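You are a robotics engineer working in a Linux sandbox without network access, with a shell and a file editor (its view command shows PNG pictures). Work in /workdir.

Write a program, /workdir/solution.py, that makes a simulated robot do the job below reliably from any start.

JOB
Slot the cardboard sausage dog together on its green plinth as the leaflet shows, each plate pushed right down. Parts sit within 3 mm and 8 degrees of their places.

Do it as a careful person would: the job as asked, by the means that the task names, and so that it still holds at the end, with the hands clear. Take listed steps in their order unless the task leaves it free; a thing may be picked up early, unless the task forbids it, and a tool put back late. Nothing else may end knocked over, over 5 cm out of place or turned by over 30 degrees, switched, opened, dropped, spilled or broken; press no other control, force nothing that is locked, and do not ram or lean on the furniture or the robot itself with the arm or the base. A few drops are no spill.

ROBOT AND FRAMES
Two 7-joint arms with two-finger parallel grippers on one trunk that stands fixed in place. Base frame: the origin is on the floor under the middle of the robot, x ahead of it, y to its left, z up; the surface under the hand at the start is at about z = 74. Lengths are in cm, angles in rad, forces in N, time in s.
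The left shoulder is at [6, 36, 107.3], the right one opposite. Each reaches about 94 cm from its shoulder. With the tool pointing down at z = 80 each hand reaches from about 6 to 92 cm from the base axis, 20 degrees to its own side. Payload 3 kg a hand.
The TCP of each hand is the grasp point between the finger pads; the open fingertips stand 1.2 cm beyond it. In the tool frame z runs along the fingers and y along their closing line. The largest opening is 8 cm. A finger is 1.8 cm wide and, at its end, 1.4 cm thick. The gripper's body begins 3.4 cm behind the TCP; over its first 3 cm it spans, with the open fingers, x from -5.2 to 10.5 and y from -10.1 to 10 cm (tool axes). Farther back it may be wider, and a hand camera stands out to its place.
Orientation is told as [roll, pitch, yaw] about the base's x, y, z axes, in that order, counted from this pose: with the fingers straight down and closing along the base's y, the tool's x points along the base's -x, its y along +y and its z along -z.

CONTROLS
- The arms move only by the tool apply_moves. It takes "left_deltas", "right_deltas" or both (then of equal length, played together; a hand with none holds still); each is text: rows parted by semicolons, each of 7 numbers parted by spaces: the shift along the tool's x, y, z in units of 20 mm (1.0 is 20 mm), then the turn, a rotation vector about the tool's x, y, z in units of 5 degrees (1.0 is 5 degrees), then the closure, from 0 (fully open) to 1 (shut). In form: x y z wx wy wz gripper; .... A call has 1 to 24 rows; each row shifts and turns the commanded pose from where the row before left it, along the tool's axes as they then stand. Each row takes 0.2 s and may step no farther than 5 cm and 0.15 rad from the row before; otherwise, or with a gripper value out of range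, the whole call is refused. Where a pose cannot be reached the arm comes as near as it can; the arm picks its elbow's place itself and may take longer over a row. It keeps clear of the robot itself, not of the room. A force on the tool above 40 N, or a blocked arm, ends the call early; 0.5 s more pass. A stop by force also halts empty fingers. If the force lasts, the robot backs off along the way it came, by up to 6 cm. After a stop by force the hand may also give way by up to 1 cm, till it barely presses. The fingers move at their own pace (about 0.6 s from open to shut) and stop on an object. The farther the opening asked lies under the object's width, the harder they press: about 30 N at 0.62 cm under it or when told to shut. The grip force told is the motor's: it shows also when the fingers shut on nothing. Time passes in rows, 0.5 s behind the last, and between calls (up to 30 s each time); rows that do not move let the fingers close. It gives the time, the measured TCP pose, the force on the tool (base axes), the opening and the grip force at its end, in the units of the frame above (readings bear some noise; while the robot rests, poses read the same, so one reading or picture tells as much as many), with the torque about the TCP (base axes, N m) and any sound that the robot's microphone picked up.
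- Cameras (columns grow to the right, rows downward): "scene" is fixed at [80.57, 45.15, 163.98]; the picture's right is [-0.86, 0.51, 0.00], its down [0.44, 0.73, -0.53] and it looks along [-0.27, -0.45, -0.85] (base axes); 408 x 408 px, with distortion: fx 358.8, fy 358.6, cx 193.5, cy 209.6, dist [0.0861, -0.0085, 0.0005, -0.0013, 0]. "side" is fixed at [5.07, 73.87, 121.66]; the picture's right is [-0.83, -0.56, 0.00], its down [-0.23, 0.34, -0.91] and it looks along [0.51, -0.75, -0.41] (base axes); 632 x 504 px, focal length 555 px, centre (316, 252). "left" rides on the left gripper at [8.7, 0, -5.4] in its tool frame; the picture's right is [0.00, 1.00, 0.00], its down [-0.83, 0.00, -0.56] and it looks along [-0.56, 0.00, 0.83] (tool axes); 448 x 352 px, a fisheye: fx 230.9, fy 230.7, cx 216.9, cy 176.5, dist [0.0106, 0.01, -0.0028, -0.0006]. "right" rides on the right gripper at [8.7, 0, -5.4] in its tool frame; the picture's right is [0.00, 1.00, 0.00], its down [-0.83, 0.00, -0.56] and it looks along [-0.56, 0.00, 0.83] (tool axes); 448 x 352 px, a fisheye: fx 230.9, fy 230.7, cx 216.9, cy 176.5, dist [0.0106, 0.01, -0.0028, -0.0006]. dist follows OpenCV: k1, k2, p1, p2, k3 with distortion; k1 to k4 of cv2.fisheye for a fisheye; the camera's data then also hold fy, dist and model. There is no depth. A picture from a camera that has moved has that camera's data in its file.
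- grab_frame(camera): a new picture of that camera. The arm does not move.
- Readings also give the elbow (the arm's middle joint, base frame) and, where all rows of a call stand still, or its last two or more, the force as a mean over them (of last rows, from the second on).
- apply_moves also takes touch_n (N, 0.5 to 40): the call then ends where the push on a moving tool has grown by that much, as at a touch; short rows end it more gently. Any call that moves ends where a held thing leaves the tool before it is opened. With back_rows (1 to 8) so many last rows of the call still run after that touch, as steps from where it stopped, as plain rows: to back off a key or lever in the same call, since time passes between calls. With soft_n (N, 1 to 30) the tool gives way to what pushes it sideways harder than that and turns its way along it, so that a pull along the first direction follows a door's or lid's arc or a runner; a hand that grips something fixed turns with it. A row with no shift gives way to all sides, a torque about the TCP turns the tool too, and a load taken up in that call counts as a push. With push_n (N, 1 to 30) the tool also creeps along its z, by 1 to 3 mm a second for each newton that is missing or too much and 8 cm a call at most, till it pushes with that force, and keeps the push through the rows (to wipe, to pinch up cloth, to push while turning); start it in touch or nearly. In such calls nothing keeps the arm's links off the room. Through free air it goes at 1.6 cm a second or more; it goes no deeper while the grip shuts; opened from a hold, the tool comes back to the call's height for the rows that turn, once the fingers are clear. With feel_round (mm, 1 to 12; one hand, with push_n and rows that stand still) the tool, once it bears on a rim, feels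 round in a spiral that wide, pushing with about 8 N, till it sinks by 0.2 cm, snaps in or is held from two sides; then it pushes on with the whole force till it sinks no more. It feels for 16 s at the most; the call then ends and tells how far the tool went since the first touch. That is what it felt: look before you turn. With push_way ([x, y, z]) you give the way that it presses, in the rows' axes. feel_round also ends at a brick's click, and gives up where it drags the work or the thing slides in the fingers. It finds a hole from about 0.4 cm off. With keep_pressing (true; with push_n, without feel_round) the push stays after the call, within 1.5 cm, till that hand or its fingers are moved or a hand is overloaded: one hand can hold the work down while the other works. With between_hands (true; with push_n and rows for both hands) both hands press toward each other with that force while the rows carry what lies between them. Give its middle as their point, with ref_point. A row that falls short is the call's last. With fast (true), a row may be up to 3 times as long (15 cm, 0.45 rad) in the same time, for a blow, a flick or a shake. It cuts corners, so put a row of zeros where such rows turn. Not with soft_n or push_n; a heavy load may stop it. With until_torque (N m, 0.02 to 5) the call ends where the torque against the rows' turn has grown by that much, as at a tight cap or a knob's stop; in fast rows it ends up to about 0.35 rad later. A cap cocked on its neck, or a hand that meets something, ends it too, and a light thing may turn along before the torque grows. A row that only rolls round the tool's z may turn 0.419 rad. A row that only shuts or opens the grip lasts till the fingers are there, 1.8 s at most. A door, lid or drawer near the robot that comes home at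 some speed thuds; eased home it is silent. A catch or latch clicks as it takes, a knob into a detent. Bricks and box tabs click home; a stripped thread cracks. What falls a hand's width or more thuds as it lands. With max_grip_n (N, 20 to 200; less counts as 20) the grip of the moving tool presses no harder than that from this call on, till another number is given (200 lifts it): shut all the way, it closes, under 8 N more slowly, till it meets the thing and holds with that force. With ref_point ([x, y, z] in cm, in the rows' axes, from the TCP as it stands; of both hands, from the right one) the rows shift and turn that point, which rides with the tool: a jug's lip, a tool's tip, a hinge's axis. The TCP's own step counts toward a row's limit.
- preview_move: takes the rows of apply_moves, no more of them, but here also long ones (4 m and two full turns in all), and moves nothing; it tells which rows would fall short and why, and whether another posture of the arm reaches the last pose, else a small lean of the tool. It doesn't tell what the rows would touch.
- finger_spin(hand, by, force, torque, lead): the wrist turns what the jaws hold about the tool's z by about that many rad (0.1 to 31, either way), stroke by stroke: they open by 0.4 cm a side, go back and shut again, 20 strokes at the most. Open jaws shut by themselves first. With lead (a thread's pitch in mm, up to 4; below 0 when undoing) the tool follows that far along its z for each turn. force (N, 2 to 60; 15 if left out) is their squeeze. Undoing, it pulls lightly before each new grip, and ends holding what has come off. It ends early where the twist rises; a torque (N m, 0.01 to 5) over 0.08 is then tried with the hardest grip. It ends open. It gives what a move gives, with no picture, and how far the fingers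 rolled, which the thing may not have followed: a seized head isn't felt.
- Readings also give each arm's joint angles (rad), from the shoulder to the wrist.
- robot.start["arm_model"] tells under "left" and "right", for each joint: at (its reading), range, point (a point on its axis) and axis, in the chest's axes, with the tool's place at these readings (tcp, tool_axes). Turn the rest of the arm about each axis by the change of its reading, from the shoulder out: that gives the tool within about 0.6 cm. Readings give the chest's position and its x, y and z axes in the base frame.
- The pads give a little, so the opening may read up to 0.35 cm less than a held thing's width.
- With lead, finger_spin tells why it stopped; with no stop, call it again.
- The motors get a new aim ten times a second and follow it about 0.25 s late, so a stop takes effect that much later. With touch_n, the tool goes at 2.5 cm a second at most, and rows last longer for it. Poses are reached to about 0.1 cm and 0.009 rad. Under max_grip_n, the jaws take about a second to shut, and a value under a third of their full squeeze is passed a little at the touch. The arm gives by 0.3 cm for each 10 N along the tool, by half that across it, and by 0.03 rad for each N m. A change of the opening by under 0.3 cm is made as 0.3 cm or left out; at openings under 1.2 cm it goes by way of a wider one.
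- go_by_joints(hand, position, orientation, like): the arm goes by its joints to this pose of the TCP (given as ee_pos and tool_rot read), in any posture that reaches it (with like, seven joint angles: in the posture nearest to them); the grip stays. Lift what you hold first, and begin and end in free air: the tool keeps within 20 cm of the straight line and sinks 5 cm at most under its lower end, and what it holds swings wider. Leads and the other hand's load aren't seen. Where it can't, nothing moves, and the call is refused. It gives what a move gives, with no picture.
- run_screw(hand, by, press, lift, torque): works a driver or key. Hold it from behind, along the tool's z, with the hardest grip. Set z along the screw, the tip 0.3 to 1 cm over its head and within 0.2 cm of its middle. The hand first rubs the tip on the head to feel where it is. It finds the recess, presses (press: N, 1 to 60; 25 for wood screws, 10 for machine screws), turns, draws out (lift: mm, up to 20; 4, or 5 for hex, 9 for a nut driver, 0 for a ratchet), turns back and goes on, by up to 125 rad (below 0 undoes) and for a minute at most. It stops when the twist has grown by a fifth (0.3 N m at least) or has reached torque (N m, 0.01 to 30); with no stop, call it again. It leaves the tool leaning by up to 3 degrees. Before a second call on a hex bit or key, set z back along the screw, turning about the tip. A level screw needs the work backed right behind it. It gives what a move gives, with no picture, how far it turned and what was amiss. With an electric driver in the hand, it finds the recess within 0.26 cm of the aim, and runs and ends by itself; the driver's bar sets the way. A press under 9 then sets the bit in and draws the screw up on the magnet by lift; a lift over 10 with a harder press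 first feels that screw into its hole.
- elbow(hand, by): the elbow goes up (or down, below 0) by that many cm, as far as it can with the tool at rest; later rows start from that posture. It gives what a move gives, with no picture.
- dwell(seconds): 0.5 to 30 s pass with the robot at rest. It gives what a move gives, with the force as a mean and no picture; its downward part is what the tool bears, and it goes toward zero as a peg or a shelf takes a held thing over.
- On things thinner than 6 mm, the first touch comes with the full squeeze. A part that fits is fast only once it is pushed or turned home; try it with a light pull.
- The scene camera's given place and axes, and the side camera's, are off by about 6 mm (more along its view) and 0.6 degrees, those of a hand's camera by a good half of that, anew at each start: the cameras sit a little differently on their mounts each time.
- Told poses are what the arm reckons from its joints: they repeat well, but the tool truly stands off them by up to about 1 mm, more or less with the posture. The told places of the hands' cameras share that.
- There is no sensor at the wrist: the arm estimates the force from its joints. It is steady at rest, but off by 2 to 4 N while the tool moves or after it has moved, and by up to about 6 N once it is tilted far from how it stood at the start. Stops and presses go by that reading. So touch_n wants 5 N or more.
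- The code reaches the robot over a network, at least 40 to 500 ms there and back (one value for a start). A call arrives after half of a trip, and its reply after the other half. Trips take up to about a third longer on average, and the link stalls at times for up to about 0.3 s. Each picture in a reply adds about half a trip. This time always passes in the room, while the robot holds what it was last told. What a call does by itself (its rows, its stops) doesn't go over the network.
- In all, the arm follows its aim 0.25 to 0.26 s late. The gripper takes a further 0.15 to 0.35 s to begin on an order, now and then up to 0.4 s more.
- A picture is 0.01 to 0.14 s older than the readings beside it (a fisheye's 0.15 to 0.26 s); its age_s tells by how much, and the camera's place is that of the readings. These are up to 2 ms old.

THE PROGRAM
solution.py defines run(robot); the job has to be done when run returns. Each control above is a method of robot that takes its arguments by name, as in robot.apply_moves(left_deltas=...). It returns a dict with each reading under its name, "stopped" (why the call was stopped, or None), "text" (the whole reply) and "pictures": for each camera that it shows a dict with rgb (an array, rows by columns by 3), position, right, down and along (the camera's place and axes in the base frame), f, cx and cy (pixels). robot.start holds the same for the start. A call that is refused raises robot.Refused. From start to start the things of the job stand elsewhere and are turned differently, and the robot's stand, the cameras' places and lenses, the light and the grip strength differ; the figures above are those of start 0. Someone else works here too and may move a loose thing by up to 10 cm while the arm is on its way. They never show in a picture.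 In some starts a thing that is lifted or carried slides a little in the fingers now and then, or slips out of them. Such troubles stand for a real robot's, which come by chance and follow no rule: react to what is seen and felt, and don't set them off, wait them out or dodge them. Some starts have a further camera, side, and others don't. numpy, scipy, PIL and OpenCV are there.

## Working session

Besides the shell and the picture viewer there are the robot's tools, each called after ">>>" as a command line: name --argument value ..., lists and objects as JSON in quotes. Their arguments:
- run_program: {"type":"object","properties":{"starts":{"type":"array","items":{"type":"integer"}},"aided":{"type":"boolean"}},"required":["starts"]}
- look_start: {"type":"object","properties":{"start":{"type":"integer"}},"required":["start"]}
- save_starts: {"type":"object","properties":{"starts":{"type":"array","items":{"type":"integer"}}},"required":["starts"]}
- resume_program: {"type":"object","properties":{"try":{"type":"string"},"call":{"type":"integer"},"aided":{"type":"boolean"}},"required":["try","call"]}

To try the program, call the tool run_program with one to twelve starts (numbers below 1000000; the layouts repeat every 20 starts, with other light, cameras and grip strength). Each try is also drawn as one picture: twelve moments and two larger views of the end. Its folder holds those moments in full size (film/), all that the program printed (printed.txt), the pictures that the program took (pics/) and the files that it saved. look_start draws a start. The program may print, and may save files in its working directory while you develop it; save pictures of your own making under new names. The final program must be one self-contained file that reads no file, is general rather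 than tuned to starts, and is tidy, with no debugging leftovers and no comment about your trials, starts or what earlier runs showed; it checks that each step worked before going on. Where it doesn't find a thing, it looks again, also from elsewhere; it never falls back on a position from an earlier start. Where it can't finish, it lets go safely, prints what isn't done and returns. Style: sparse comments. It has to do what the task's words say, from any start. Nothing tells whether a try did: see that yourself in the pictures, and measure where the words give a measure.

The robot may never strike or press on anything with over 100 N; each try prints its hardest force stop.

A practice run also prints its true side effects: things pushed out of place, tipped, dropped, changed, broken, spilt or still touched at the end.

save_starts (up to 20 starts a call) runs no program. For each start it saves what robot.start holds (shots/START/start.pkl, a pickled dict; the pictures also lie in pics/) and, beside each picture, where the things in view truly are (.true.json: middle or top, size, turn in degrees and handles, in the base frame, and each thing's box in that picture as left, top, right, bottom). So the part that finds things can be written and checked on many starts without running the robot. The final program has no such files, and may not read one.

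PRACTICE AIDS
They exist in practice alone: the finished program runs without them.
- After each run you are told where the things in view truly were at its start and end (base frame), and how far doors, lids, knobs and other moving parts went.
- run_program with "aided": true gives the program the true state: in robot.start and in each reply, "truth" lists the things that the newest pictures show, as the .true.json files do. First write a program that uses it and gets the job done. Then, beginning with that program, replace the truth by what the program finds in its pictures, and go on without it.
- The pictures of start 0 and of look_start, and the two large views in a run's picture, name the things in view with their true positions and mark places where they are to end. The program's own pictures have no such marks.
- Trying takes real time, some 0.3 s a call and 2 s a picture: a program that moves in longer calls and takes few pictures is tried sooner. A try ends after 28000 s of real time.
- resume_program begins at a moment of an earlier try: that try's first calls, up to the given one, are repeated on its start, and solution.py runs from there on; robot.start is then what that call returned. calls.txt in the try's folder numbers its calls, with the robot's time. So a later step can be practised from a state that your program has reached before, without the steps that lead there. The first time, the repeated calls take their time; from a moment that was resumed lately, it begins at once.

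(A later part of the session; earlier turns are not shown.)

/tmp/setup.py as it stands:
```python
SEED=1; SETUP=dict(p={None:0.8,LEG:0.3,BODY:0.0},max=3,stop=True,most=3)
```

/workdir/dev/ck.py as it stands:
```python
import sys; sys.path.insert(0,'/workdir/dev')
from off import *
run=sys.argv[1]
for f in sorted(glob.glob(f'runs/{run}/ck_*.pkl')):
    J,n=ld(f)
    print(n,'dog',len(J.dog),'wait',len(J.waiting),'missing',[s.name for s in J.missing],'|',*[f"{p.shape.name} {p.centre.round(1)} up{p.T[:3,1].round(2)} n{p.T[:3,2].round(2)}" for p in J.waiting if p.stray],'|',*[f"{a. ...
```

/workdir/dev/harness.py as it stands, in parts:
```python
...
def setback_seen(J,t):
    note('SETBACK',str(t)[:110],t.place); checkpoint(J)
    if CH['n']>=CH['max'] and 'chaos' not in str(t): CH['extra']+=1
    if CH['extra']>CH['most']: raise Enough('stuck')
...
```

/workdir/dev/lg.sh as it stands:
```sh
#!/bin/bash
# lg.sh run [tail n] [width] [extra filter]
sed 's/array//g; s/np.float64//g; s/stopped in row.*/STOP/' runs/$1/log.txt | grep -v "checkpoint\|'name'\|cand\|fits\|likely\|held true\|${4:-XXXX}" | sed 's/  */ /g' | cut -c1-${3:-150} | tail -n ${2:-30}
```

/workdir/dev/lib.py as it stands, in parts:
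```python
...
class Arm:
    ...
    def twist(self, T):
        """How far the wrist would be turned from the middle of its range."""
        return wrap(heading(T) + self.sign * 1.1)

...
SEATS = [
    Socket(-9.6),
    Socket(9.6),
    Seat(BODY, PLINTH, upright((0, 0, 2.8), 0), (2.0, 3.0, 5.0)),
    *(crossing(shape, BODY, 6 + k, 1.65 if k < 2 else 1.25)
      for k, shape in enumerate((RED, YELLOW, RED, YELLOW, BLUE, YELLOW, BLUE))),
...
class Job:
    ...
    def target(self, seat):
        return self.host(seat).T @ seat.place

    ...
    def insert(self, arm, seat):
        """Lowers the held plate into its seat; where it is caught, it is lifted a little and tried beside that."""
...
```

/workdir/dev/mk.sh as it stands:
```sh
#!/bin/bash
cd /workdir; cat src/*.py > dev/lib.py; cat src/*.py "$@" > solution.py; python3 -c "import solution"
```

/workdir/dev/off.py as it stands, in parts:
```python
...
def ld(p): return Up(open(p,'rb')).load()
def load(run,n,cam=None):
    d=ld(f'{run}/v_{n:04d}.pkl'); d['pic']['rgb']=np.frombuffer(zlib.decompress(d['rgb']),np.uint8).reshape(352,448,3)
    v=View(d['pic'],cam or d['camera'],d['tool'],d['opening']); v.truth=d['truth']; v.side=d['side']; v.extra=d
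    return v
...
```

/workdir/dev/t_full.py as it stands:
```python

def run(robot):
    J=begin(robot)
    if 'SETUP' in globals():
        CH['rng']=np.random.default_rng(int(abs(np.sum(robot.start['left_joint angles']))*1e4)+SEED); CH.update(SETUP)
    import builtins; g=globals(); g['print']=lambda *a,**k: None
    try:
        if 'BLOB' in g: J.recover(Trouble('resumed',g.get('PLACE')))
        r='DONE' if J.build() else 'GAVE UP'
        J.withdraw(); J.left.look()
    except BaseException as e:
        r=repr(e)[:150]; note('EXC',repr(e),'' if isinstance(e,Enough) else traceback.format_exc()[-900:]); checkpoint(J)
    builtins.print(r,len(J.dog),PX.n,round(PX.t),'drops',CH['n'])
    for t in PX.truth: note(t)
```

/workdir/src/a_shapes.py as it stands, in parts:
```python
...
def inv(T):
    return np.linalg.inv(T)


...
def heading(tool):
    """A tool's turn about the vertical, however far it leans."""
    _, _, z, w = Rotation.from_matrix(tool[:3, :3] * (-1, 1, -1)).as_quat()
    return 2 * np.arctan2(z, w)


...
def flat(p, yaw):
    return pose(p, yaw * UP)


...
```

>>> run_program --starts '[14,16,5,12,0,6]' --aided true

```text
start 14: the program ran to its end; ended at 711 s after 412 calls; force stops 0; side effects: none; picture: runs/025_start14/film.png
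truly, at the start (base frame, cm): green plinth middle [67.4, 8.5, 75.3], turned -87.0 degrees; body plate middle [51.1, 8.0, 79.8], turned -89.0 degrees; leg plate middle [71.1, 41.7, 79.4], turned -89.0 degrees; leg plate middle [72.2, -16.3, 79.4], turned -89.0 degrees; red rib middle [63.9, 32.8, 78.2], turned -89.0 degrees; yellow rib middle [56.5, 32.6, 77.9], turned -89.0 degrees; red rib middle [65.0, -25.2, 78.2], turned -89.0 degrees; yellow rib middle [57.6, -25.4, 77.9], turned -89.0 degrees; blue rib middle [50.0, -16.7, 77.7], turned -89.0 degrees; yellow rib middle [50.2, -25.5, 77.9], turned -89.0 degrees; blue rib middle [57.4, -16.6, 77.7], turned -89.0 degrees; green collar middle [63.7, 41.6, 78.4], turned -89.0 degrees; head plate middle [71.3, 32.9, 77.7], turned -89.0 degrees; muzzle plate middle [49.1, 32.5, 77.0], turned -89.0 degrees; nose plate middle [48.9, 41.3, 76.5], turned -89.0 degrees; ear plate middle [56.3, 41.4, 78.2], turned -89.0 degrees
truly, at the end (base frame, cm): green plinth middle [67.3, 5.4, 75.3], turned -87.0 degrees; body plate middle [67.2, 8.5, 83.4], turned -87.0 degrees; leg plate middle [66.8, 15.0, 79.4], turned 3.0 degrees; leg plate middle [67.8, -4.2, 79.4], turned -177.0 degrees; red rib middle [67.0, 12.6, 81.0], turned 3.0 degrees; yellow rib middle [67.1, 10.2, 81.0], turned 3.0 degrees; red rib middle [67.2, 7.8, 81.0], turned -177.0 degrees; yellow rib middle [67.4, 5.5, 81.0], turned -177.0 degrees; blue rib middle [67.7, -1.7, 81.0], turned -177.0 degrees; yellow rib middle [67.6, 0.7, 81.0], turned -177.0 degrees; blue rib middle [67.5, 3.0, 81.0], turned -177.0 degrees; green collar middle [66.7, 17.4, 82.8], turned 3.0 degrees; head plate middle [66.5, 20.2, 85.9], turned 1.0 degrees; muzzle plate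 middle [66.4, 23.4, 84.9], turned 3.0 degrees; nose plate middle [66.3, 25.8, 85.2], turned 3.0 degrees; ear plate middle [68.5, 20.3, 86.2], turned -89.0 degrees
DONE 16 412 711 drops 0

start 16: the program ran to its end; ended at 795 s after 478 calls; force stops 0; side effects: none; picture: runs/025_start16/film.png
truly, at the start (base frame, cm): green plinth middle [63.3, -3.6, 75.3], turned -87.0 degrees; body plate middle [48.2, -2.2, 79.8], turned -87.0 degrees; leg plate middle [67.2, 32.0, 79.4], turned -87.0 degrees; leg plate middle [69.9, -25.9, 79.4], turned -87.0 degrees; red rib middle [60.3, 22.9, 78.2], turned -87.0 degrees; yellow rib middle [52.9, 22.5, 77.9], turned -87.0 degrees; red rib middle [62.9, -35.1, 78.2], turned -87.0 degrees; yellow rib middle [55.5, -35.4, 77.9], turned -87.0 degrees; blue rib middle [47.7, -27.0, 77.7], turned -87.0 degrees; yellow rib middle [48.1, -35.7, 77.9], turned -87.0 degrees; blue rib middle [55.1, -26.6, 77.7], turned -87.0 degrees; green collar middle [59.8, 31.7, 78.4], turned -87.0 degrees; head plate middle [67.6, 23.2, 77.7], turned -87.0 degrees; muzzle plate middle [45.5, 22.2, 77.0], turned -87.0 degrees; nose plate middle [45.1, 31.0, 76.5], turned -87.0 degrees; ear plate middle [52.5, 31.3, 78.2], turned -87.0 degrees
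truly, at the end (base frame, cm): green plinth middle [63.1, -4.7, 75.3], turned -88.0 degrees; body plate middle [63.1, -1.5, 83.4], turned -88.0 degrees; leg plate middle [62.8, 5.0, 79.4], turned 2.0 degrees; leg plate middle [63.6, -14.2, 79.4], turned -178.0 degrees; red rib middle [62.9, 2.6, 81.0], turned 2.0 degrees; yellow rib middle [63.0, 0.2, 81.0], turned 2.0 degrees; red rib middle [63.1, -2.2, 81.0], turned -178.0 degrees; yellow rib middle [63.4, -9.4, 81.0], turned -177.0 degrees; blue rib middle [63.3, -7.0, 81.0], turned -177.0 degrees; yellow rib middle [63.2, -4.6, 81.0], turned -178.0 degrees; blue rib middle [63.5, -11.8, 81.0], turned -177.0 degrees; green collar middle [62.7, 7.4, 82.8], turned 3.0 degrees; head plate middle [62.6, 10.2, 85.9], turned 3.0 degrees; muzzle plate middle [62.5, 13.4, 84.9], turned 3.0 degrees; nose plate middle [62.4, 15.8, 85.2], turned 3.0 degrees; ear plate middle [64.5, 10.3, 86.2], turned -87.0 degrees
DONE 16 478 795 drops 0

start 5: the program ran to its end; ended at 701 s after 411 calls; force stops 0; side effects: none; picture: runs/025_start5/film.png
truly, at the start (base frame, cm): green plinth middle [70.6, 5.3, 75.3], turned -89.0 degrees; body plate middle [55.5, 7.1, 79.8], turned -89.0 degrees; leg plate middle [75.6, 40.8, 79.4], turned -89.0 degrees; leg plate middle [76.6, -17.2, 79.4], turned -89.0 degrees; red rib middle [68.3, 31.9, 78.2], turned -89.0 degrees; yellow rib middle [60.9, 31.7, 77.9], turned -89.0 degrees; red rib middle [69.3, -26.1, 78.2], turned -89.0 degrees; yellow rib middle [61.9, -26.3, 77.9], turned -89.0 degrees; blue rib middle [54.4, -17.6, 77.7], turned -89.0 degrees; yellow rib middle [54.5, -26.4, 77.9], turned -89.0 degrees; blue rib middle [61.8, -17.5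, 77.7], turned -89.0 degrees; green collar middle [68.2, 40.7, 78.4], turned -89.0 degrees; head plate middle [75.7, 32.0, 77.7], turned -89.0 degrees; muzzle plate middle [53.5, 31.6, 77.0], turned -89.0 degrees; nose plate middle [53.4, 40.4, 76.5], turned -89.0 degrees; ear plate middle [60.8, 40.5, 78.2], turned -89.0 degrees
truly, at the end (base frame, cm): green plinth middle [70.7, 4.6, 75.3], turned -90.0 degrees; body plate middle [70.7, 7.7, 83.4], turned -90.0 degrees; leg plate middle [70.7, 14.2, 79.4], turned 0.0 degrees; leg plate middle [70.8, -5.0, 79.4], turned -180.0 degrees; red rib middle [70.7, 11.8, 81.0], turned 1.0 degrees; yellow rib middle [70.7, 9.4, 81.0], turned 0.0 degrees; red rib middle [70.7, 7.0, 81.0], turned -180.0 degrees; yellow rib middle [70.7, 4.6, 81.0], turned -180.0 degrees; blue rib middle [70.7, -2.6, 81.0], turned -180.0 degrees; yellow rib middle [70.7, -0.2, 81.0], turned -180.0 degrees; blue rib middle [70.7, 2.2, 81.0], turned -180.0 degrees; green collar middle [70.7, 16.6, 82.8], turned 0.0 degrees; head plate middle [70.7, 19.5, 85.9], turned 0.0 degrees; muzzle plate middle [70.7, 22.6, 84.9], turned 0.0 degrees; nose plate middle [70.7, 25.0, 85.2], turned -1.0 degrees; ear plate middle [72.6, 19.4, 86.2], turned -91.0 degrees
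DONE 16 411 701 drops 0

start 12: the program ran to its end; ended at 733 s after 411 calls; force stops 0; side effects: none; picture: runs/025_start12/film.png
truly, at the start (base frame, cm): green plinth middle [64.8, 9.7, 75.3], turned -80.0 degrees; body plate middle [51.4, 10.9, 79.8], turned -90.0 degrees; leg plate middle [71.8, 44.3, 79.4], turned -90.0 degrees; leg plate middle [72.2, -13.7, 79.4], turned -90.0 degrees; red rib middle [64.4, 35.5, 78.2], turned -90.0 degrees; yellow rib middle [57.0, 35.4, 77.9], turned -90.0 degrees; red rib middle [64.9, -22.5, 78.2], turned -90.0 degrees; yellow rib middle [57.5, -22.6, 77.9], turned -90.0 degrees; blue rib middle [50.0, -13.8, 77.7], turned -90.0 degrees; yellow rib middle [50.1, -22.6, 77.9], turned -90.0 degrees; blue rib middle [57.4, -13.8, 77.7], turned -90.0 degrees; green collar middle [64.4, 44.3, 78.4], turned -90.0 degrees; head plate middle [71.8, 35.5, 77.7], turned -90.0 degrees; muzzle plate middle [49.6, 35.4, 77.0], turned -90.0 degrees; nose plate middle [49.6, 44.2, 76.5], turned -90.0 degrees; ear plate middle [57.0, 44.2, 78.2], turned -90.0 degrees
truly, at the end (base frame, cm): green plinth middle [64.8, 8.2, 75.3], turned -80.0 degrees; body plate middle [64.4, 11.3, 83.4], turned -80.0 degrees; leg plate middle [63.2, 17.6, 79.4], turned 10.0 degrees; leg plate middle [66.5, -1.3, 79.4], turned -170.0 degrees; red rib middle [63.7, 15.3, 81.0], turned 10.0 degrees; yellow rib middle [64.1, 12.9, 81.0], turned 10.0 degrees; red rib middle [64.5, 10.6, 81.0], turned -170.0 degrees; yellow rib middle [64.9, 8.2, 81.0], turned -170.0 degrees; blue rib middle [66.2, 1.1, 81.0], turned -170.0 degrees; yellow rib middle [65.7, 3.5, 81.0], turned -170.0 degrees; blue rib middle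 [65.3, 5.8, 81.0], turned -170.0 degrees; green collar middle [62.8, 20.0, 82.8], turned 10.0 degrees; head plate middle [62.3, 22.8, 85.9], turned 10.0 degrees; muzzle plate middle [61.8, 25.9, 84.9], turned 10.0 degrees; nose plate middle [61.4, 28.3, 85.2], turned 9.0 degrees; ear plate middle [64.3, 23.1, 86.2], turned -80.0 degrees
DONE 16 411 732 drops 0

start 0: the program ran to its end; ended at 792 s after 487 calls; force stops 0; side effects: none; picture: runs/025_start0/film.png
truly, at the start (base frame, cm): green plinth middle [64.2, 1.5, 75.3], turned -90.0 degrees; body plate middle [49.2, 3.5, 79.8], turned -90.0 degrees; leg plate middle [69.6, 36.9, 79.4], turned -90.0 degrees; leg plate middle [69.9, -21.1, 79.4], turned -90.0 degrees; red rib middle [62.3, 28.1, 78.2], turned -90.0 degrees; yellow rib middle [54.9, 28.0, 77.9], turned -90.0 degrees; red rib middle [62.5, -29.9, 78.2], turned -90.0 degrees; yellow rib middle [55.1, -30.0, 77.9], turned -90.0 degrees; blue rib middle [47.7, -21.2, 77.7], turned -90.0 degrees; yellow rib middle [47.7, -30.0, 77.9], turned -90.0 degrees; blue rib middle [55.1, -21.2, 77.7], turned -90.0 degrees; green collar middle [62.2, 36.9, 78.4], turned -90.0 degrees; head plate middle [69.7, 28.1, 77.7], turned -90.0 degrees; muzzle plate middle [47.5, 28.0, 77.0], turned -90.0 degrees; nose plate middle [47.4, 36.8, 76.5], turned -90.0 degrees; ear plate middle [54.8, 36.8, 78.2], turned -90.0 degrees
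truly, at the end (base frame, cm): green plinth middle [64.0, 0.5, 75.3], turned -90.0 degrees; body plate middle [64.0, 3.6, 83.4], turned -90.0 degrees; leg plate middle [64.0, 10.1, 79.4], turned 0.0 degrees; leg plate middle [64.0, -9.1, 79.4], turned -180.0 degrees; red rib middle [64.0, 7.7, 81.0], turned 0.0 degrees; yellow rib middle [64.0, 5.3, 81.0], turned 0.0 degrees; red rib middle [64.0, 2.9, 81.0], turned -180.0 degrees; yellow rib middle [64.0, 0.5, 81.0], turned -180.0 degrees; blue rib middle [64.0, -1.9, 81.0], turned -180.0 degrees; yellow rib middle [64.0, -4.3, 81.0], turned 180.0 degrees; blue rib middle [64.0, -6.7, 81.0], turned 180.0 degrees; green collar middle [64.0, 12.5, 82.8], turned 0.0 degrees; head plate middle [64.0, 15.3, 85.9], turned -2.0 degrees; muzzle plate middle [64.0, 18.5, 84.9], turned 0.0 degrees; nose plate middle [64.0, 20.9, 85.2], turned 0.0 degrees; ear plate middle [66.0, 15.2, 86.2], turned -94.0 degrees
DONE 16 487 792 drops 0

start 6: the program ran to its end; ended at 958 s after 535 calls; force stops 0; side effects: none; picture: runs/025_start6/film.png
truly, at the start (base frame, cm): green plinth middle [61.0, -4.3, 75.3], turned -52.0 degrees; body plate middle [45.7, 0.4, 79.8], turned -88.0 degrees; leg plate middle [64.8, 34.6, 79.4], turned -88.0 degrees; leg plate middle [67.3, -23.4, 79.4], turned -88.0 degrees; red rib middle [57.8, 25.5, 78.2], turned -88.0 degrees; yellow rib middle [50.4, 25.2, 77.9], turned -88.0 degrees; red rib middle [60.3, -32.5, 78.2], turned -88.0 degrees; yellow rib middle [52.9, -32.8, 77.9], turned -88.0 degrees; blue rib middle [45.1, -24.3, 77.7], turned -88.0 degrees; yellow rib middle [45.5, -33.1, 77.9], turned -88.0 degrees; blue rib middle [52.5, -24.0, 77.7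], turned -88.0 degrees; green collar middle [57.5, 34.3, 78.4], turned -88.0 degrees; head plate middle [65.2, 25.8, 77.7], turned -88.0 degrees; muzzle plate middle [43.0, 24.9, 77.0], turned -88.0 degrees; nose plate middle [42.7, 33.6, 76.5], turned -88.0 degrees; ear plate middle [50.1, 34.0, 78.2], turned -88.0 degrees
truly, at the end (base frame, cm): green plinth middle [60.9, -4.4, 75.3], turned -52.0 degrees; body plate middle [59.1, -1.9, 83.4], turned -52.0 degrees; leg plate middle [55.1, 3.2, 79.4], turned 38.0 degrees; leg plate middle [66.9, -11.9, 79.4], turned -142.0 degrees; red rib middle [56.6, 1.3, 81.0], turned 38.0 degrees; yellow rib middle [64.0, -8.1, 81.0], turned 38.0 degrees; red rib middle [59.6, -2.4, 81.0], turned -143.0 degrees; yellow rib middle [61.0, -4.3, 81.0], turned -142.0 degrees; blue rib middle [62.5, -6.2, 81.0], turned -142.0 degrees; yellow rib middle [58.1, -0.5, 81.0], turned -143.0 degrees; blue rib middle [65.4, -10.0, 81.0], turned -142.0 degrees; green collar middle [53.7, 5.1, 82.8], turned 38.0 degrees; head plate middle [51.9, 7.3, 85.9], turned 38.0 degrees; muzzle plate middle [50.0, 9.9, 84.9], turned 39.0 degrees; nose plate middle [48.5, 11.7, 85.2], turned 38.0 degrees; ear plate middle [53.5, 8.6, 86.2], turned -52.0 degrees
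DONE 16 535 958 drops 0
```

```bash
cd /workdir; for k in 14 16 5 12 0 6; do echo "== $k"; dev/lg.sh 025_start$k 2000 140 | grep -B2 -A1 "SETBACK\|BUG\|touch\|grip \|nudge\|found\|SOUND" | grep -v "^--\|true-est" | head -n 24; done
```

```text
== 14
== 16
[157 260s] take right red rib 0.89 [0.07 0.19 0.12] [ 0.1 -0.95 0.02]
[165 275s] SETBACK the red rib slipped out of the fingers [ 62.93 -25.42 94.67]
[175 290s] found red rib [ 62.81 -29.69 79.05] [0. 0.01 1. ] [-0.97 0.25 0. ]
[180 304s] rescue right red rib 0.92 [ 62.87 -29.77 79.02] [0.01 0. 1. ] [-0.97 0.25 0.01]
[181 304s] grip right red rib faces [ 62.89 -29.77 81.08] [ 0. 0. -1.] 1.32 2.01
[185 312s] down -0.04 None
[186 314s] shut 0.39
[190 327s] touch -0.08
[192 328s] measure holder 0.93 [0.1 0. 0.09] [ 0. -0. -0.23]
== 5
== 12
== 0
[297 475s] take left head plate 0.94 [ 0.01 -0.01 0.23] [0.96 0.99 0.02]
[302 487s] SETBACK the head plate slipped out of the fingers [69.63 28.16 85.16]
[314 506s] found head plate [69.63 28.27 77.71] [ 0.02 -0. 1. ] [ 1. 0.01 -0.02]
[319 519s] rescue left head plate 0.8 [69.66 28.27 77.7 ] [ 0.02 -0. 1. ] [ 1. 0.01 -0.02]
[320 519s] grip left head plate faces [69.68 28.27 79.26] [ 0. 0. -1.] -1.56 2.04
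[324 527s] down -0.03 None
[325 528s] shut 0.37
[329 541s] touch 0.02
[331 542s] measure holder 0.84 [ 0. -0.11 0.05] [ 0. -0. 0.23]
== 6
[213 360s] take left yellow rib 0.94 [ 0.01 -0.07 -0.06] [ 0.71 0.29 -0.01]
[220 375s] SETBACK the yellow rib slipped out of the fingers [54.13 15.97 92.48]
[230 391s] found yellow rib [50.14 17.03 75. ] [-0.81 -0.58 -0.03] [-0.01 -0.03 1. ]
[235 407s] rescue left yellow rib 0.94 [50.09 17.02 75.01] [-0.81 -0.58 0. ] [0. 0. 1.]
[237 410s] grip right yellow rib edges [49.92 17.42 76.29] [ 0.2 -0.28 -0.94] 2.19 6.5
[244 422s] down 0.26 None
[245 424s] shut 5.72
[248 431s] lay flat [40.63 12.73 0. ] [ 0. 0. -1.] -1.05 2.08
[266 468s] found yellow rib [40.54 12.5 74.96] [ 0.87 0.49 -0.01] [-0.02 0.01 -1. ]
[270 481s] rescue left yellow rib 0.88 [40.53 12.47 74.93] [ 0.87 0.5 -0.01] [-0.03 0.03 -1. ]
[271 481s] grip left yellow rib sides [40.58 12.38 75.87] [ 0. 0. -1.] 0.52 6.81
[276 490s] down -0.0 None
[277 492s] shut 5.3
[288 518s] handed 0.41 5.3 [0.2 0.7 0.1] [-2.4 1.4 0.8]
[295 536s] touch 0.08
[297 538s] measure holder 1.0 [-0. -0.11 0.06] [ 0. -0.01 0.08]
[347 624s] take left collar 0.97 [-0.03 -0.08 0.01] [0.34 1.85 0.01]
[355 642s] SETBACK the left arm was stopped: left hand out of reach, approached as far as the arm can None
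[359 654s] touch -0.03
[361 656s] measure holder 0.91 [-0.08 -0.04 0.01] [-0. 0.01 0.02]
```

```bash
cd /workdir && python3 dev/ck.py 025_start6 | grep -v "missing \[\] | | *$" | cut -c1-220; dev/lg.sh 025_start6 2000 150 | awk -F'[][ ]' '$2>=338 && $2<=420' | grep -v true-est; grep -h "preview" runs/025_*/log.txt | cut -c1-170 | head -5; python3 - <<'E'
import sys; sys.path.insert(0,'/workdir/dev')
from off import *
J,n=ld('runs/025_start6/ck_0355.pkl')
for a in J.arms: print(a.side,a.p,heading(a.T),a.T[:3,2],a.twist(a.T))
s=SEATS[10]; T=J.target(s)@inv(J.left.load.held); print(T[:3,3],heading(T),J.left.twist(T))
E
```

```text
220 dog 8 wait 7 missing ['yellow rib'] | | left [54.1 16.  92.5] o0.0 None stopped in row 8 (left hand): the held thing left the tool; 
355 dog 10 wait 5 missing [] | | left [52.8  6.4 96.8] o0.4 collar left hand out of reach, approached as far as the arm can
[339 612s] press -0.05 [-1.3 0.2 9.4]
[340 613s] final blue rib [-0.03 -0.06 0.04] dyaw 0.3 tilt 0
[343 618s] press -0.04 [-1.7 0. 6.6]
[347 624s] take left collar 0.97 [-0.03 -0.08 0.01] [0.34 1.85 0.01]
[355 642s] SETBACK the left arm was stopped: left hand out of reach, approached as far as the arm can None
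[359 654s] touch -0.03
[361 656s] measure holder 0.91 [-0.08 -0.04 0.01] [-0. 0.01 0.02]
[365 661s] sink -0.03 of 0.0 (1.15, 1.15, 1.15) [-0.8 1.2 1.8]
[372 672s] take left collar 0.96 [-0.08 -0.08 -0.07] [-0.15 -0.14 0.02]
[382 696s] press -0.06 [-0.3 0.4 8.8]
[383 696s] measure body plate 0.86 [ 0.18 -0.01 0.02] [-0.56 -0.14 -0.08]
[385 701s] sink 0.36 of 0.4 (3.37, 2.1699999999999995, 5.539999999999999) [-0.9 1.6 1.3]
[389 707s] press -0.08 [-2.4 1.9 9.1]
[390 708s] final collar [-0.04 0.07 0.01] dyaw 0.4 tilt 0
[394 714s] take left head plate 0.93 [-0.02 0.2 -0.11] [1.42 0.18 0.02]
[400 730s] measure body plate 0.86 [-0.05 0. -0.06] [0.64 0.01 0.14]
[406 738s] sink 1.83 of 1.85 (2.17, 2.6100000000000003, 4.78) [-1.9 -0.3 0.7]
[410 743s] press -0.07 [-0.4 2.8 9.3]
[411 745s] final head plate [-0.1 -0.01 0.02] dyaw 0.4 tilt 0
[415 750s] take left muzzle plate 0.9 [ 0.02 0.02 -0.05] [ 0.6 0.28 -0. ]
left [52.81  6.43 96.79] 0.5130135001012505 [-0.006 -0.007 -1.   ] 1.6130135001012507
right [65.37 -9.65 85.11] 1.5262327934390663 [ 0.02   0.369 -0.929] 0.42623279343906617
[52.459  4.276 84.832] 0.6580978179208127 1.758097817920813
```

```bash
cd /workdir && sed -i "s/if CH\['n'\]>=CH\['max'\] and 'chaos' not in str(t)/if 'chaos' not in str(t)/" dev/harness.py && echo "SEED=2; SETUP=dict(p={None:0.22,BODY:0.15,COLLAR:0.4,HEAD:0.4,MUZZLE:0.5,NOSE:0.4,EAR:0.35},max=5,stop=False,most=3)" > /tmp/setup.py && dev/mk.sh dev/harness.py /tmp/setup.py dev/t_full.py && cat > dev/ev.sh <<'E'
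#!/bin/bash
# ev.sh RUN: recovery events, compact
for d in runs/$1_*; do echo "== ${d##*/} $(tail -n1 $d/printed.txt)"; grep "SETBACK\|BUG\| grip \|nudge \|found\|lay flat\|handed\|Error" $d/log.txt | sed -E 's/^\[([0-9]+) [0-9]+s\] */\1 /; s/ plate//g; s/array//g; s/  */ /g; s/\[ /[/g; s/SETBACK chaos: dropped (.*) at row.*/\nDROP \1/; s/(found [a-z ]*\[[^]]*\]) \[[^]]* ([-0-9.]+) ?\] \[[^]]* ([-0-9.]+) ?\]/\1 u\2 n\3/; s/grip (l|r)[a-z]* .*(faces|edges|sides).*/\1:\2/; s/lay flat.*/flat/; s/handed.*/handed/; s/nudge .*/NUDGE/; s/([0-9]+\.[0-9])[0-9]/\1/g' | cut -c1-110 | tr '\n' ' ' | sed -E 's/[0-9]+ +DROP/\n DROP/g; s/ [0-9]+ ((l|r):|flat|handed)/ \1/g'; echo; done
E
chmod +x dev/ev.sh
```

```text
(no output)
```

>>> run_program --starts '[101,102,103,104,107,108,109,110,111,113]' --aided true

```text
start 101: the program ran to its end; ended at 1063 s after 614 calls; force stops 0; side effects: none; picture: runs/026_start101/film.png
truly, at the start (base frame, cm): green plinth middle [63.2, 3.3, 75.3], turned -93.0 degrees; body plate middle [48.4, 6.3, 79.8], turned -93.0 degrees; leg plate middle [70.9, 38.3, 79.4], turned -93.0 degrees; leg plate middle [67.5, -19.6, 79.4], turned -93.0 degrees; red rib middle [63.0, 30.0, 78.2], turned -93.0 degrees; yellow rib middle [55.6, 30.4, 77.9], turned -93.0 degrees; red rib middle [59.6, -27.9, 78.2], turned -93.0 degrees; yellow rib middle [52.2, -27.5, 77.9], turned -93.0 degrees; blue rib middle [45.3, -18.3, 77.7], turned -93.0 degrees; yellow rib middle [44.8, -27.1, 77.9], turned -93.0 degrees; blue rib middle [52.7, -18.7, 77.7], turned -93.0 degrees; green collar middle [63.5, 38.8, 78.4], turned -93.0 degrees; head plate middle [70.4, 29.5, 77.7], turned -93.0 degrees; muzzle plate middle [48.2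, 30.8, 77.0], turned -93.0 degrees; nose plate middle [48.7, 39.6, 76.5], turned -93.0 degrees; ear plate middle [56.1, 39.2, 78.2], turned -93.0 degrees
truly, at the end (base frame, cm): green plinth middle [63.0, 2.5, 75.3], turned -94.0 degrees; body plate middle [63.3, 5.6, 83.4], turned -94.0 degrees; leg plate middle [63.7, 12.1, 79.4], turned -4.0 degrees; leg plate middle [62.4, -7.1, 79.4], turned 176.0 degrees; red rib middle [63.6, 9.7, 81.0], turned -4.0 degrees; yellow rib middle [63.4, 7.3, 81.0], turned -4.0 degrees; red rib middle [63.3, 4.9, 81.0], turned -4.0 degrees; yellow rib middle [62.8, -2.3, 81.0], turned 176.0 degrees; blue rib middle [62.9, 0.1, 81.0], turned 176.0 degrees; yellow rib middle [63.1, 2.5, 81.0], turned 176.0 degrees; blue rib middle [62.6, -4.7, 81.0], turned 176.0 degrees; green collar middle [63.9, 14.5, 82.8], turned 176.0 degrees; head plate middle [64.1, 17.3, 85.9], turned -4.0 degrees; muzzle plate middle [64.3, 20.5, 84.9], turned -5.0 degrees; nose plate middle [64.5, 22.9, 85.2], turned -4.0 degrees; ear plate middle [66.0, 17.1, 86.2], turned -95.0 degrees
DONE 16 614 1063 drops 5

start 102: the program ran to its end; ended at 762 s after 374 calls; force stops 1, the hardest at 40 N; side effects: none; picture: runs/026_start102/film.png
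truly, at the start (base frame, cm): green plinth middle [61.1, 8.0, 75.3], turned -93.0 degrees; body plate middle [46.3, 11.0, 79.8], turned -93.0 degrees; leg plate middle [68.8, 43.0, 79.4], turned -93.0 degrees; leg plate middle [65.4, -14.9, 79.4], turned -93.0 degrees; red rib middle [60.9, 34.7, 78.2], turned -93.0 degrees; yellow rib middle [53.5, 35.1, 77.9], turned -93.0 degrees; red rib middle [57.5, -23.2, 78.2], turned -93.0 degrees; yellow rib middle [50.1, -22.8, 77.9], turned -93.0 degrees; blue rib middle [43.2, -13.6, 77.7], turned -93.0 degrees; yellow rib middle [42.7, -22.3, 77.9], turned -93.0 degrees; blue rib middle [50.6, -14.0, 77.7], turned -93.0 degrees; green collar middle [61.5, 43.5, 78.4], turned -93.0 degrees; head plate middle [68.3, 34.2, 77.7], turned -93.0 degrees; muzzle plate middle [46.2, 35.6, 77.0], turned -93.0 degrees; nose plate middle [46.7, 44.3, 76.5], turned -93.0 degrees; ear plate middle [54.1, 43.9, 78.2], turned -93.0 degrees
truly, at the end (base frame, cm): green plinth middle [61.4, 7.1, 75.3], turned -92.0 degrees; body plate middle [46.2, 11.0, 79.8], turned -95.0 degrees; leg plate middle [61.6, 16.7, 79.4], turned -2.0 degrees; leg plate middle [48.5, -6.4, 74.8], turned -116.0 degrees; red rib middle [61.0, 34.7, 78.2], turned -94.0 degrees; yellow rib middle [53.6, 35.1, 77.9], turned -94.0 degrees; red rib middle [57.6, -24.0, 78.2], turned -92.0 degrees; yellow rib middle [50.2, -23.7, 77.9], turned -93.0 degrees; blue rib middle [43.2, -14.5, 77.7], turned -93.0 degrees; yellow rib middle [42.8, -23.3, 77.9], turned -93.0 degrees; blue rib middle [50.6, -14.9, 77.7], turned -92.0 degrees; green collar middle [61.5, 43.4, 78.4], turned -94.0 degrees; head plate middle [68.4, 34.2, 77.7], turned -94.0 degrees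; muzzle plate middle [46.2, 35.6, 77.0], turned -94.0 degrees; nose plate middle [46.7, 44.3, 76.5], turned -93.0 degrees; ear plate middle [54.1, 43.9, 78.2], turned -93.0 degrees
Enough('stuck') 1 374 761 drops 1

start 103: the program ran to its end; ended at 1589 s after 810 calls; force stops 2, the hardest at 40 N; side effects: none; picture: runs/026_start103/film.png
truly, at the start (base frame, cm): green plinth middle [63.6, 6.9, 75.3], turned -91.0 degrees; body plate middle [48.7, 9.4, 79.8], turned -91.0 degrees; leg plate middle [70.1, 42.2, 79.4], turned -91.0 degrees; leg plate middle [68.7, -15.8, 79.4], turned -91.0 degrees; red rib middle [62.4, 33.6, 78.2], turned -91.0 degrees; yellow rib middle [55.0, 33.7, 77.9], turned -91.0 degrees; red rib middle [61.1, -24.4, 78.2], turned -91.0 degrees; yellow rib middle [53.7, -24.2, 77.9], turned -91.0 degrees; blue rib middle [46.5, -15.3, 77.7], turned -91.0 degrees; yellow rib middle [46.3, -24.1, 77.9], turned -91.0 degrees; blue rib middle [53.9, -15.4, 77.7], turned -91.0 degrees; green collar middle [62.7, 42.4, 78.4], turned -91.0 degrees; head plate middle [69.8, 33.4, 77.7], turned -91.0 degrees; muzzle plate middle [47.6, 33.9, 77.0], turned -91.0 degrees; nose plate middle [47.9, 42.7, 76.5], turned -91.0 degrees; ear plate middle [55.3, 42.5, 78.2], turned -91.0 degrees
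truly, at the end (base frame, cm): green plinth middle [62.1, 4.4, 75.3], turned -94.0 degrees; body plate middle [60.4, 6.3, 85.5], turned -86.0 degrees; leg plate middle [60.1, 12.7, 80.1], turned -1.0 degrees; leg plate middle [61.3, -5.7, 79.7], turned 176.0 degrees; red rib middle [60.1, 10.7, 83.6], turned -1.0 degrees; yellow rib middle [60.3, 8.3, 83.3], turned 4.0 degrees; red rib middle [60.5, 5.9, 83.0], turned -176.0 degrees; yellow rib middle [61.0, -1.2, 82.0], turned -176.0 degrees; blue rib middle [60.8, 1.2, 82.3], turned -176.0 degrees; yellow rib middle [60.6, 3.5, 82.7], turned -176.0 degrees; blue rib middle [61.1, -3.6, 81.7], turned -176.0 degrees; green collar middle [59.8, 15.1, 86.1], turned -176.0 degrees; head plate middle [59.6, 17.5, 89.5], turned 2.0 degrees; muzzle plate middle [59.4, 20.8, 89.0], turned 4.0 degrees; nose plate middle [59.2, 23.1, 89.6], turned 9.0 degrees; ear plate middle [61.6, 17.5, 89.8], turned -88.0 degrees
Enough('stuck') 15 810 1589 drops 5

start 104: the program ran to its end; ended at 729 s after 382 calls; force stops 0; side effects: none; picture: runs/026_start104/film.png
truly, at the start (base frame, cm): green plinth middle [61.5, 7.3, 75.3], turned 80.0 degrees; body plate middle [47.2, 4.4, 79.8], turned -91.0 degrees; leg plate middle [68.2, 37.4, 79.4], turned -91.0 degrees; leg plate middle [67.5, -20.6, 79.4], turned -91.0 degrees; red rib middle [60.7, 28.7, 78.2], turned -91.0 degrees; yellow rib middle [53.3, 28.8, 77.9], turned -91.0 degrees; red rib middle [60.0, -29.3, 78.2], turned -91.0 degrees; yellow rib middle [52.6, -29.2, 77.9], turned -91.0 degrees; blue rib middle [45.3, -20.3, 77.7], turned -91.0 degrees; yellow rib middle [45.2, -29.1, 77.9], turned -91.0 degrees; blue rib middle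 [52.7, -20.4, 77.7], turned -91.0 degrees; green collar middle [60.8, 37.5, 78.4], turned -91.0 degrees; head plate middle [68.1, 28.6, 77.7], turned -91.0 degrees; muzzle plate middle [45.9, 28.9, 77.0], turned -91.0 degrees; nose plate middle [46.0, 37.7, 76.5], turned -91.0 degrees; ear plate middle [53.4, 37.6, 78.2], turned -91.0 degrees
truly, at the end (base frame, cm): green plinth middle [61.2, 3.4, 75.3], turned 64.0 degrees; body plate middle [62.5, 6.1, 83.4], turned -117.0 degrees; leg plate middle [65.5, 11.9, 79.4], turned -27.0 degrees; leg plate middle [56.8, -5.2, 79.4], turned 153.0 degrees; red rib middle [64.4, 9.8, 81.0], turned -27.0 degrees; yellow rib middle [63.3, 7.6, 81.0], turned -27.0 degrees; red rib middle [62.2, 5.5, 81.0], turned 153.0 degrees; yellow rib middle [59.0, -0.9, 81.0], turned -27.0 degrees; blue rib middle [60.1, 1.2, 81.0], turned 153.0 degrees; yellow rib middle [61.2, 3.3, 81.0], turned 153.0 degrees; blue rib middle [57.9, -3.0, 81.0], turned 153.0 degrees; green collar middle [66.6, 14.1, 82.8], turned -21.0 degrees; head plate middle [64.0, 18.4, 75.6], turned -1.0 degrees; muzzle plate middle [45.9, 28.9, 77.0], turned -91.0 degrees; nose plate middle [46.0, 37.7, 76.5], turned -91.0 degrees; ear plate middle [53.4, 37.6, 78.2], turned -91.0 degrees
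Enough('stuck') 11 382 729 drops 2

start 107: the program ran to its end; ended at 539 s after 296 calls; force stops 0; side effects: none; picture: runs/026_start107/film.png
truly, at the start (base frame, cm): green plinth middle [60.8, 9.2, 75.3], turned -92.0 degrees; body plate middle [45.9, 12.0, 79.8], turned -92.0 degrees; leg plate middle [67.9, 44.4, 79.4], turned -92.0 degrees; leg plate middle [65.4, -13.6, 79.4], turned -92.0 degrees; red rib middle [60.1, 35.9, 78.2], turned -92.0 degrees; yellow rib middle [52.7, 36.2, 77.9], turned -92.0 degrees; red rib middle [57.7, -22.1, 78.2], turned -92.0 degrees; yellow rib middle [50.3, -21.7, 77.9], turned -92.0 degrees; blue rib middle [43.3, -12.6, 77.7], turned -92.0 degrees; yellow rib middle [42.9, -21.4, 77.9], turned -92.0 degrees; blue rib middle [50.7, -13.0, 77.7], turned -92.0 degrees; green collar middle [60.5, 44.7, 78.4], turned -92.0 degrees; head plate middle [67.5, 35.6, 77.7], turned -92.0 degrees; muzzle plate middle [45.3, 36.5, 77.0], turned -92.0 degrees; nose plate middle [45.7, 45.3, 76.5], turned -92.0 degrees; ear plate middle [53.1, 45.0, 78.2], turned -92.0 degrees
truly, at the end (base frame, cm): green plinth middle [60.5, 8.2, 75.3], turned -92.0 degrees; body plate middle [60.6, 11.3, 83.4], turned -91.0 degrees; leg plate middle [60.7, 17.8, 79.4], turned -2.0 degrees; leg plate middle [60.3, -1.4, 79.4], turned 178.0 degrees; red rib middle [60.7, 15.4, 81.0], turned -1.0 degrees; yellow rib middle [60.6, 13.0, 81.0], turned -1.0 degrees; red rib middle [60.6, 10.6, 81.0], turned 178.0 degrees; yellow rib middle [60.4, 3.4, 81.0], turned 178.0 degrees; blue rib middle [60.5, 5.8, 81.0], turned 178.0 degrees; yellow rib middle [60.5, 8.2, 81.0], turned 178.0 degrees; blue rib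 middle [40.5, 25.4, 74.8], turned 150.0 degrees; green collar middle [60.4, 44.7, 78.4], turned -93.0 degrees; head plate middle [67.4, 35.6, 77.7], turned -92.0 degrees; muzzle plate middle [45.3, 36.5, 77.0], turned -92.0 degrees; nose plate middle [45.6, 45.3, 76.5], turned -93.0 degrees; ear plate middle [53.0, 45.0, 78.2], turned -93.0 degrees
Enough('stuck') 9 296 539 drops 1

start 108: the program ran to its end; ended at 2072 s after 1024 calls; force stops 3, the hardest at 58 N; side effects: none; picture: runs/026_start108/film.png
truly, at the start (base frame, cm): green plinth middle [65.9, -3.0, 75.3], turned -92.0 degrees; body plate middle [50.9, -0.3, 79.8], turned -92.0 degrees; leg plate middle [72.7, 32.2, 79.4], turned -92.0 degrees; leg plate middle [70.7, -25.7, 79.4], turned -92.0 degrees; red rib middle [65.0, 23.7, 78.2], turned -92.0 degrees; yellow rib middle [57.6, 24.0, 77.9], turned -92.0 degrees; red rib middle [63.0, -34.3, 78.2], turned -92.0 degrees; yellow rib middle [55.6, -34.0, 77.9], turned -92.0 degrees; blue rib middle [48.5, -25.0, 77.7], turned -92.0 degrees; yellow rib middle [48.2, -33.7, 77.9], turned -92.0 degrees; blue rib middle [55.9, -25.2, 77.7], turned -92.0 degrees; green collar middle [65.3, 32.5, 78.4], turned -92.0 degrees; head plate middle [72.4, 23.4, 77.7], turned -92.0 degrees; muzzle plate middle [50.2, 24.2, 77.0], turned -92.0 degrees; nose plate middle [50.5, 33.0, 76.5], turned -92.0 degrees; ear plate middle [57.9, 32.8, 78.2], turned -92.0 degrees
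truly, at the end (base frame, cm): green plinth middle [65.7, -3.9, 75.3], turned -92.0 degrees; body plate middle [50.9, -0.3, 79.8], turned -92.0 degrees; leg plate middle [65.9, 5.7, 79.4], turned 178.0 degrees; leg plate middle [65.9, -8.8, 76.2], turned 176.0 degrees; red rib middle [65.0, 23.7, 78.2], turned -92.0 degrees; yellow rib middle [57.6, 23.9, 77.9], turned -92.0 degrees; red rib middle [63.0, -34.3, 78.2], turned -92.0 degrees; yellow rib middle [55.6, -34.0, 77.9], turned -92.0 degrees; blue rib middle [48.5, -25.0, 77.7], turned -92.0 degrees; yellow rib middle [48.2, -33.7, 77.9], turned -92.0 degrees; blue rib middle [55.9, -25.2, 77.7], turned -92.0 degrees; green collar middle [65.3, 32.5, 78.4], turned -92.0 degrees; head plate middle [72.4, 23.4, 77.7], turned -92.0 degrees; muzzle plate middle [50.2, 24.2, 77.0], turned -92.0 degrees; nose plate middle [50.5, 33.0, 76.5], turned -92.0 degrees; ear plate middle [57.9, 32.7, 78.2], turned -92.0 degrees
Enough('stuck') 1 1024 2072 drops 4

start 109: the program ran to its end; ended at 983 s after 571 calls; force stops 0; side effects: none; picture: runs/026_start109/film.png
truly, at the start (base frame, cm): green plinth middle [67.6, 13.9, 75.3], turned -87.0 degrees; body plate middle [52.5, 15.2, 79.8], turned -87.0 degrees; leg plate middle [71.3, 49.5, 79.4], turned -87.0 degrees; leg plate middle [74.4, -8.4, 79.4], turned -87.0 degrees; red rib middle [64.4, 40.4, 78.2], turned -87.0 degrees; yellow rib middle [57.0, 40.0, 77.9], turned -87.0 degrees; red rib middle [67.5, -17.6, 78.2], turned -87.0 degrees; yellow rib middle [60.1, -18.0, 77.9], turned -87.0 degrees; blue rib middle [52.2, -9.6, 77.7], turned -87.0 degrees; yellow rib middle [52.7, -18.3, 77.9], turned -87.0 degrees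; blue rib middle [59.6, -9.2, 77.7], turned -87.0 degrees; green collar middle [64.0, 49.1, 78.4], turned -87.0 degrees; head plate middle [71.8, 40.7, 77.7], turned -87.0 degrees; muzzle plate middle [49.6, 39.6, 77.0], turned -87.0 degrees; nose plate middle [49.2, 48.4, 76.5], turned -87.0 degrees; ear plate middle [56.6, 48.8, 78.2], turned -87.0 degrees
truly, at the end (base frame, cm): green plinth middle [67.5, 12.9, 75.3], turned -87.0 degrees; body plate middle [67.5, 16.0, 83.4], turned -87.0 degrees; leg plate middle [67.1, 22.5, 79.4], turned 3.0 degrees; leg plate middle [68.2, 3.3, 79.4], turned -177.0 degrees; red rib middle [67.3, 20.1, 81.0], turned 3.0 degrees; yellow rib middle [67.4, 17.7, 81.0], turned 3.0 degrees; red rib middle [67.5, 15.3, 81.0], turned 3.0 degrees; yellow rib middle [67.6, 12.9, 81.0], turned 3.0 degrees; blue rib middle [68.0, 5.7, 81.0], turned -177.0 degrees; yellow rib middle [67.9, 8.1, 81.0], turned -177.0 degrees; blue rib middle [67.8, 10.5, 81.0], turned -177.0 degrees; green collar middle [67.0, 24.9, 82.8], turned -4.0 degrees; head plate middle [64.0, 24.2, 78.7], turned -26.0 degrees; muzzle plate middle [49.6, 39.6, 77.0], turned -87.0 degrees; nose plate middle [49.2, 48.4, 76.5], turned -87.0 degrees; ear plate middle [56.6, 48.7, 78.2], turned -87.0 degrees
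Enough('stuck') 11 571 983 drops 5

start 110: the program ran to its end; ended at 553 s after 287 calls; force stops 0; side effects: none; picture: runs/026_start110/film.png
truly, at the start (base frame, cm): green plinth middle [69.3, -1.3, 75.3], turned -103.0 degrees; body plate middle [52.8, 3.2, 79.8], turned -85.0 degrees; leg plate middle [70.2, 38.2, 79.4], turned -85.0 degrees; leg plate middle [75.6, -19.5, 79.4], turned -85.0 degrees; red rib middle [63.6, 28.8, 78.2], turned -85.0 degrees; yellow rib middle [56.3, 28.1, 77.9], turned -85.0 degrees; red rib middle [69.0, -28.9, 78.2], turned -85.0 degrees; yellow rib middle [61.6, -29.6, 77.9], turned -85.0 degrees; blue rib middle [53.4, -21.6, 77.7], turned -85.0 degrees; yellow rib middle [54.3, -30.3, 77.9], turned -85.0 degrees; blue rib middle [60.8, -20.9, 77.7], turned -85.0 degrees; green collar middle [62.8, 37.6, 78.4], turned -85.0 degrees; head plate middle [71.0, 29.5, 77.7], turned -85.0 degrees; muzzle plate middle [48.9, 27.4, 77.0], turned -85.0 degrees; nose plate middle [48.1, 36.2, 76.5], turned -85.0 degrees; ear plate middle [55.4, 36.9, 78.2], turned -85.0 degrees
truly, at the end (base frame, cm): green plinth middle [69.2, 0.5, 75.3], turned -103.0 degrees; body plate middle [69.8, 3.5, 83.4], turned -103.0 degrees; leg plate middle [71.3, 9.8, 79.4], turned -14.0 degrees; leg plate middle [66.9, -8.8, 79.4], turned 167.0 degrees; red rib middle [70.7, 7.5, 81.0], turned -13.0 degrees; yellow rib middle [70.1, 5.2, 81.0], turned -13.0 degrees; red rib middle [71.3, -3.2, 76.2], turned -71.0 degrees; yellow rib middle [61.7, -29.6, 77.9], turned -85.0 degrees; blue rib middle [53.5, -21.6, 77.7], turned -85.0 degrees; yellow rib middle [54.3, -30.3, 77.9], turned -85.0 degrees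; blue rib middle [60.9, -20.9, 77.7], turned -85.0 degrees; green collar middle [62.8, 37.6, 78.4], turned -85.0 degrees; head plate middle [71.0, 29.5, 77.7], turned -85.0 degrees; muzzle plate middle [48.9, 27.4, 77.0], turned -85.0 degrees; nose plate middle [48.1, 36.2, 76.5], turned -85.0 degrees; ear plate middle [55.5, 36.9, 78.2], turned -85.0 degrees
Enough('stuck') 5 287 552 drops 3

start 111: the program ran to its end; ended at 282 s after 177 calls; force stops 0; side effects: none; picture: runs/026_start111/film.png
truly, at the start (base frame, cm): green plinth middle [64.6, 5.8, 75.3], turned -99.0 degrees; body plate middle [51.9, 5.1, 79.8], turned -86.0 degrees; leg plate middle [70.1, 39.8, 79.4], turned -86.0 degrees; leg plate middle [74.2, -18.1, 79.4], turned -86.0 degrees; red rib middle [63.3, 30.5, 78.2], turned -86.0 degrees; yellow rib middle [55.9, 30.0, 77.9], turned -86.0 degrees; red rib middle [67.4, -27.4, 78.2], turned -86.0 degrees; yellow rib middle [60.0, -27.9, 77.9], turned -86.0 degrees; blue rib middle [52.0, -19.6, 77.7], turned -86.0 degrees; yellow rib middle [52.7, -28.4, 77.9], turned -86.0 degrees; blue rib middle [59.4, -19.1, 77.7], turned -86.0 degrees; green collar middle [62.7, 39.3, 78.4], turned -86.0 degrees; head plate middle [70.7, 31.0, 77.7], turned -86.0 degrees; muzzle plate middle [48.6, 29.5, 77.0], turned -86.0 degrees; nose plate middle [47.9, 38.2, 76.5], turned -86.0 degrees; ear plate middle [55.3, 38.8, 78.2], turned -86.0 degrees
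truly, at the end (base frame, cm): green plinth middle [64.4, 3.3, 75.3], turned -99.0 degrees; body plate middle [51.9, 5.1, 79.8], turned -86.0 degrees; leg plate middle [65.8, 12.8, 79.4], turned -9.0 degrees; leg plate middle [71.4, -6.2, 74.8], turned 155.0 degrees; red rib middle [63.4, 30.5, 78.2], turned -86.0 degrees; yellow rib middle [56.0, 30.0, 77.9], turned -86.0 degrees; red rib middle [67.4, -27.4, 78.2], turned -86.0 degrees; yellow rib middle [60.1, -27.9, 77.9], turned -86.0 degrees; blue rib middle [52.1, -19.6, 77.7], turned -86.0 degrees; yellow rib middle [52.7, -28.4, 77.9], turned -86.0 degrees; blue rib middle [59.4, -19.1, 77.7], turned -86.0 degrees; green collar middle [62.8, 39.3, 78.4], turned -86.0 degrees; head plate middle [70.8, 30.9, 77.7], turned -86.0 degrees; muzzle plate middle [48.6, 29.5, 77.0], turned -86.0 degrees; nose plate middle [48.0, 38.3, 76.5], turned -86.0 degrees; ear plate middle [55.4, 38.8, 78.2], turned -86.0 degrees
Enough('stuck') 1 177 282 drops 1

start 113: the program ran to its end; ended at 804 s after 438 calls; force stops 1, the hardest at 40 N; side effects: none; picture: runs/026_start113/film.png
truly, at the start (base frame, cm): green plinth middle [69.8, 9.3, 75.3], turned 106.0 degrees; body plate middle [53.9, 7.2, 79.8], turned -95.0 degrees; leg plate middle [77.3, 38.5, 79.4], turned -95.0 degrees; leg plate middle [72.2, -19.2, 79.4], turned -95.0 degrees; red rib middle [69.1, 30.4, 78.2], turned -95.0 degrees; yellow rib middle [61.8, 31.1, 77.9], turned -95.0 degrees; red rib middle [64.1, -27.4, 78.2], turned -95.0 degrees; yellow rib middle [56.7, -26.7, 77.9], turned -95.0 degrees; blue rib middle [50.1, -17.3, 77.7], turned -95.0 degrees; yellow rib middle [49.3, -26.1, 77.9], turned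 -95.0 degrees; blue rib middle [57.5, -17.9, 77.7], turned -95.0 degrees; green collar middle [69.9, 39.2, 78.4], turned -95.0 degrees; head plate middle [76.5, 29.8, 77.7], turned -95.0 degrees; muzzle plate middle [54.4, 31.7, 77.0], turned -95.0 degrees; nose plate middle [55.2, 40.5, 76.5], turned -95.0 degrees; ear plate middle [62.5, 39.8, 78.2], turned -95.0 degrees
truly, at the end (base frame, cm): green plinth middle [69.8, 5.5, 75.3], turned 115.0 degrees; body plate middle [68.4, 8.3, 83.4], turned -65.0 degrees; leg plate middle [65.7, 14.2, 79.4], turned 25.0 degrees; leg plate middle [73.8, -3.2, 79.4], turned -155.0 degrees; red rib middle [66.7, 12.0, 81.0], turned 25.0 degrees; yellow rib middle [67.7, 9.8, 81.0], turned 25.0 degrees; red rib middle [68.7, 7.7, 81.0], turned -155.0 degrees; yellow rib middle [71.8, 1.1, 81.0], turned -155.0 degrees; blue rib middle [70.8, 3.3, 81.0], turned 25.0 degrees; yellow rib middle [69.8, 5.5, 81.0], turned -154.0 degrees; blue rib middle [72.8, -1.1, 81.0], turned -155.0 degrees; green collar middle [65.8, 20.2, 78.0], turned 2.0 degrees; head plate middle [76.6, 29.7, 77.7], turned -95.0 degrees; muzzle plate middle [54.4, 31.7, 77.0], turned -95.0 degrees; nose plate middle [55.2, 40.5, 76.5], turned -95.0 degrees; ear plate middle [62.6, 39.8, 78.2], turned -95.0 degrees
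Enough('stuck') 10 438 804 drops 3
```

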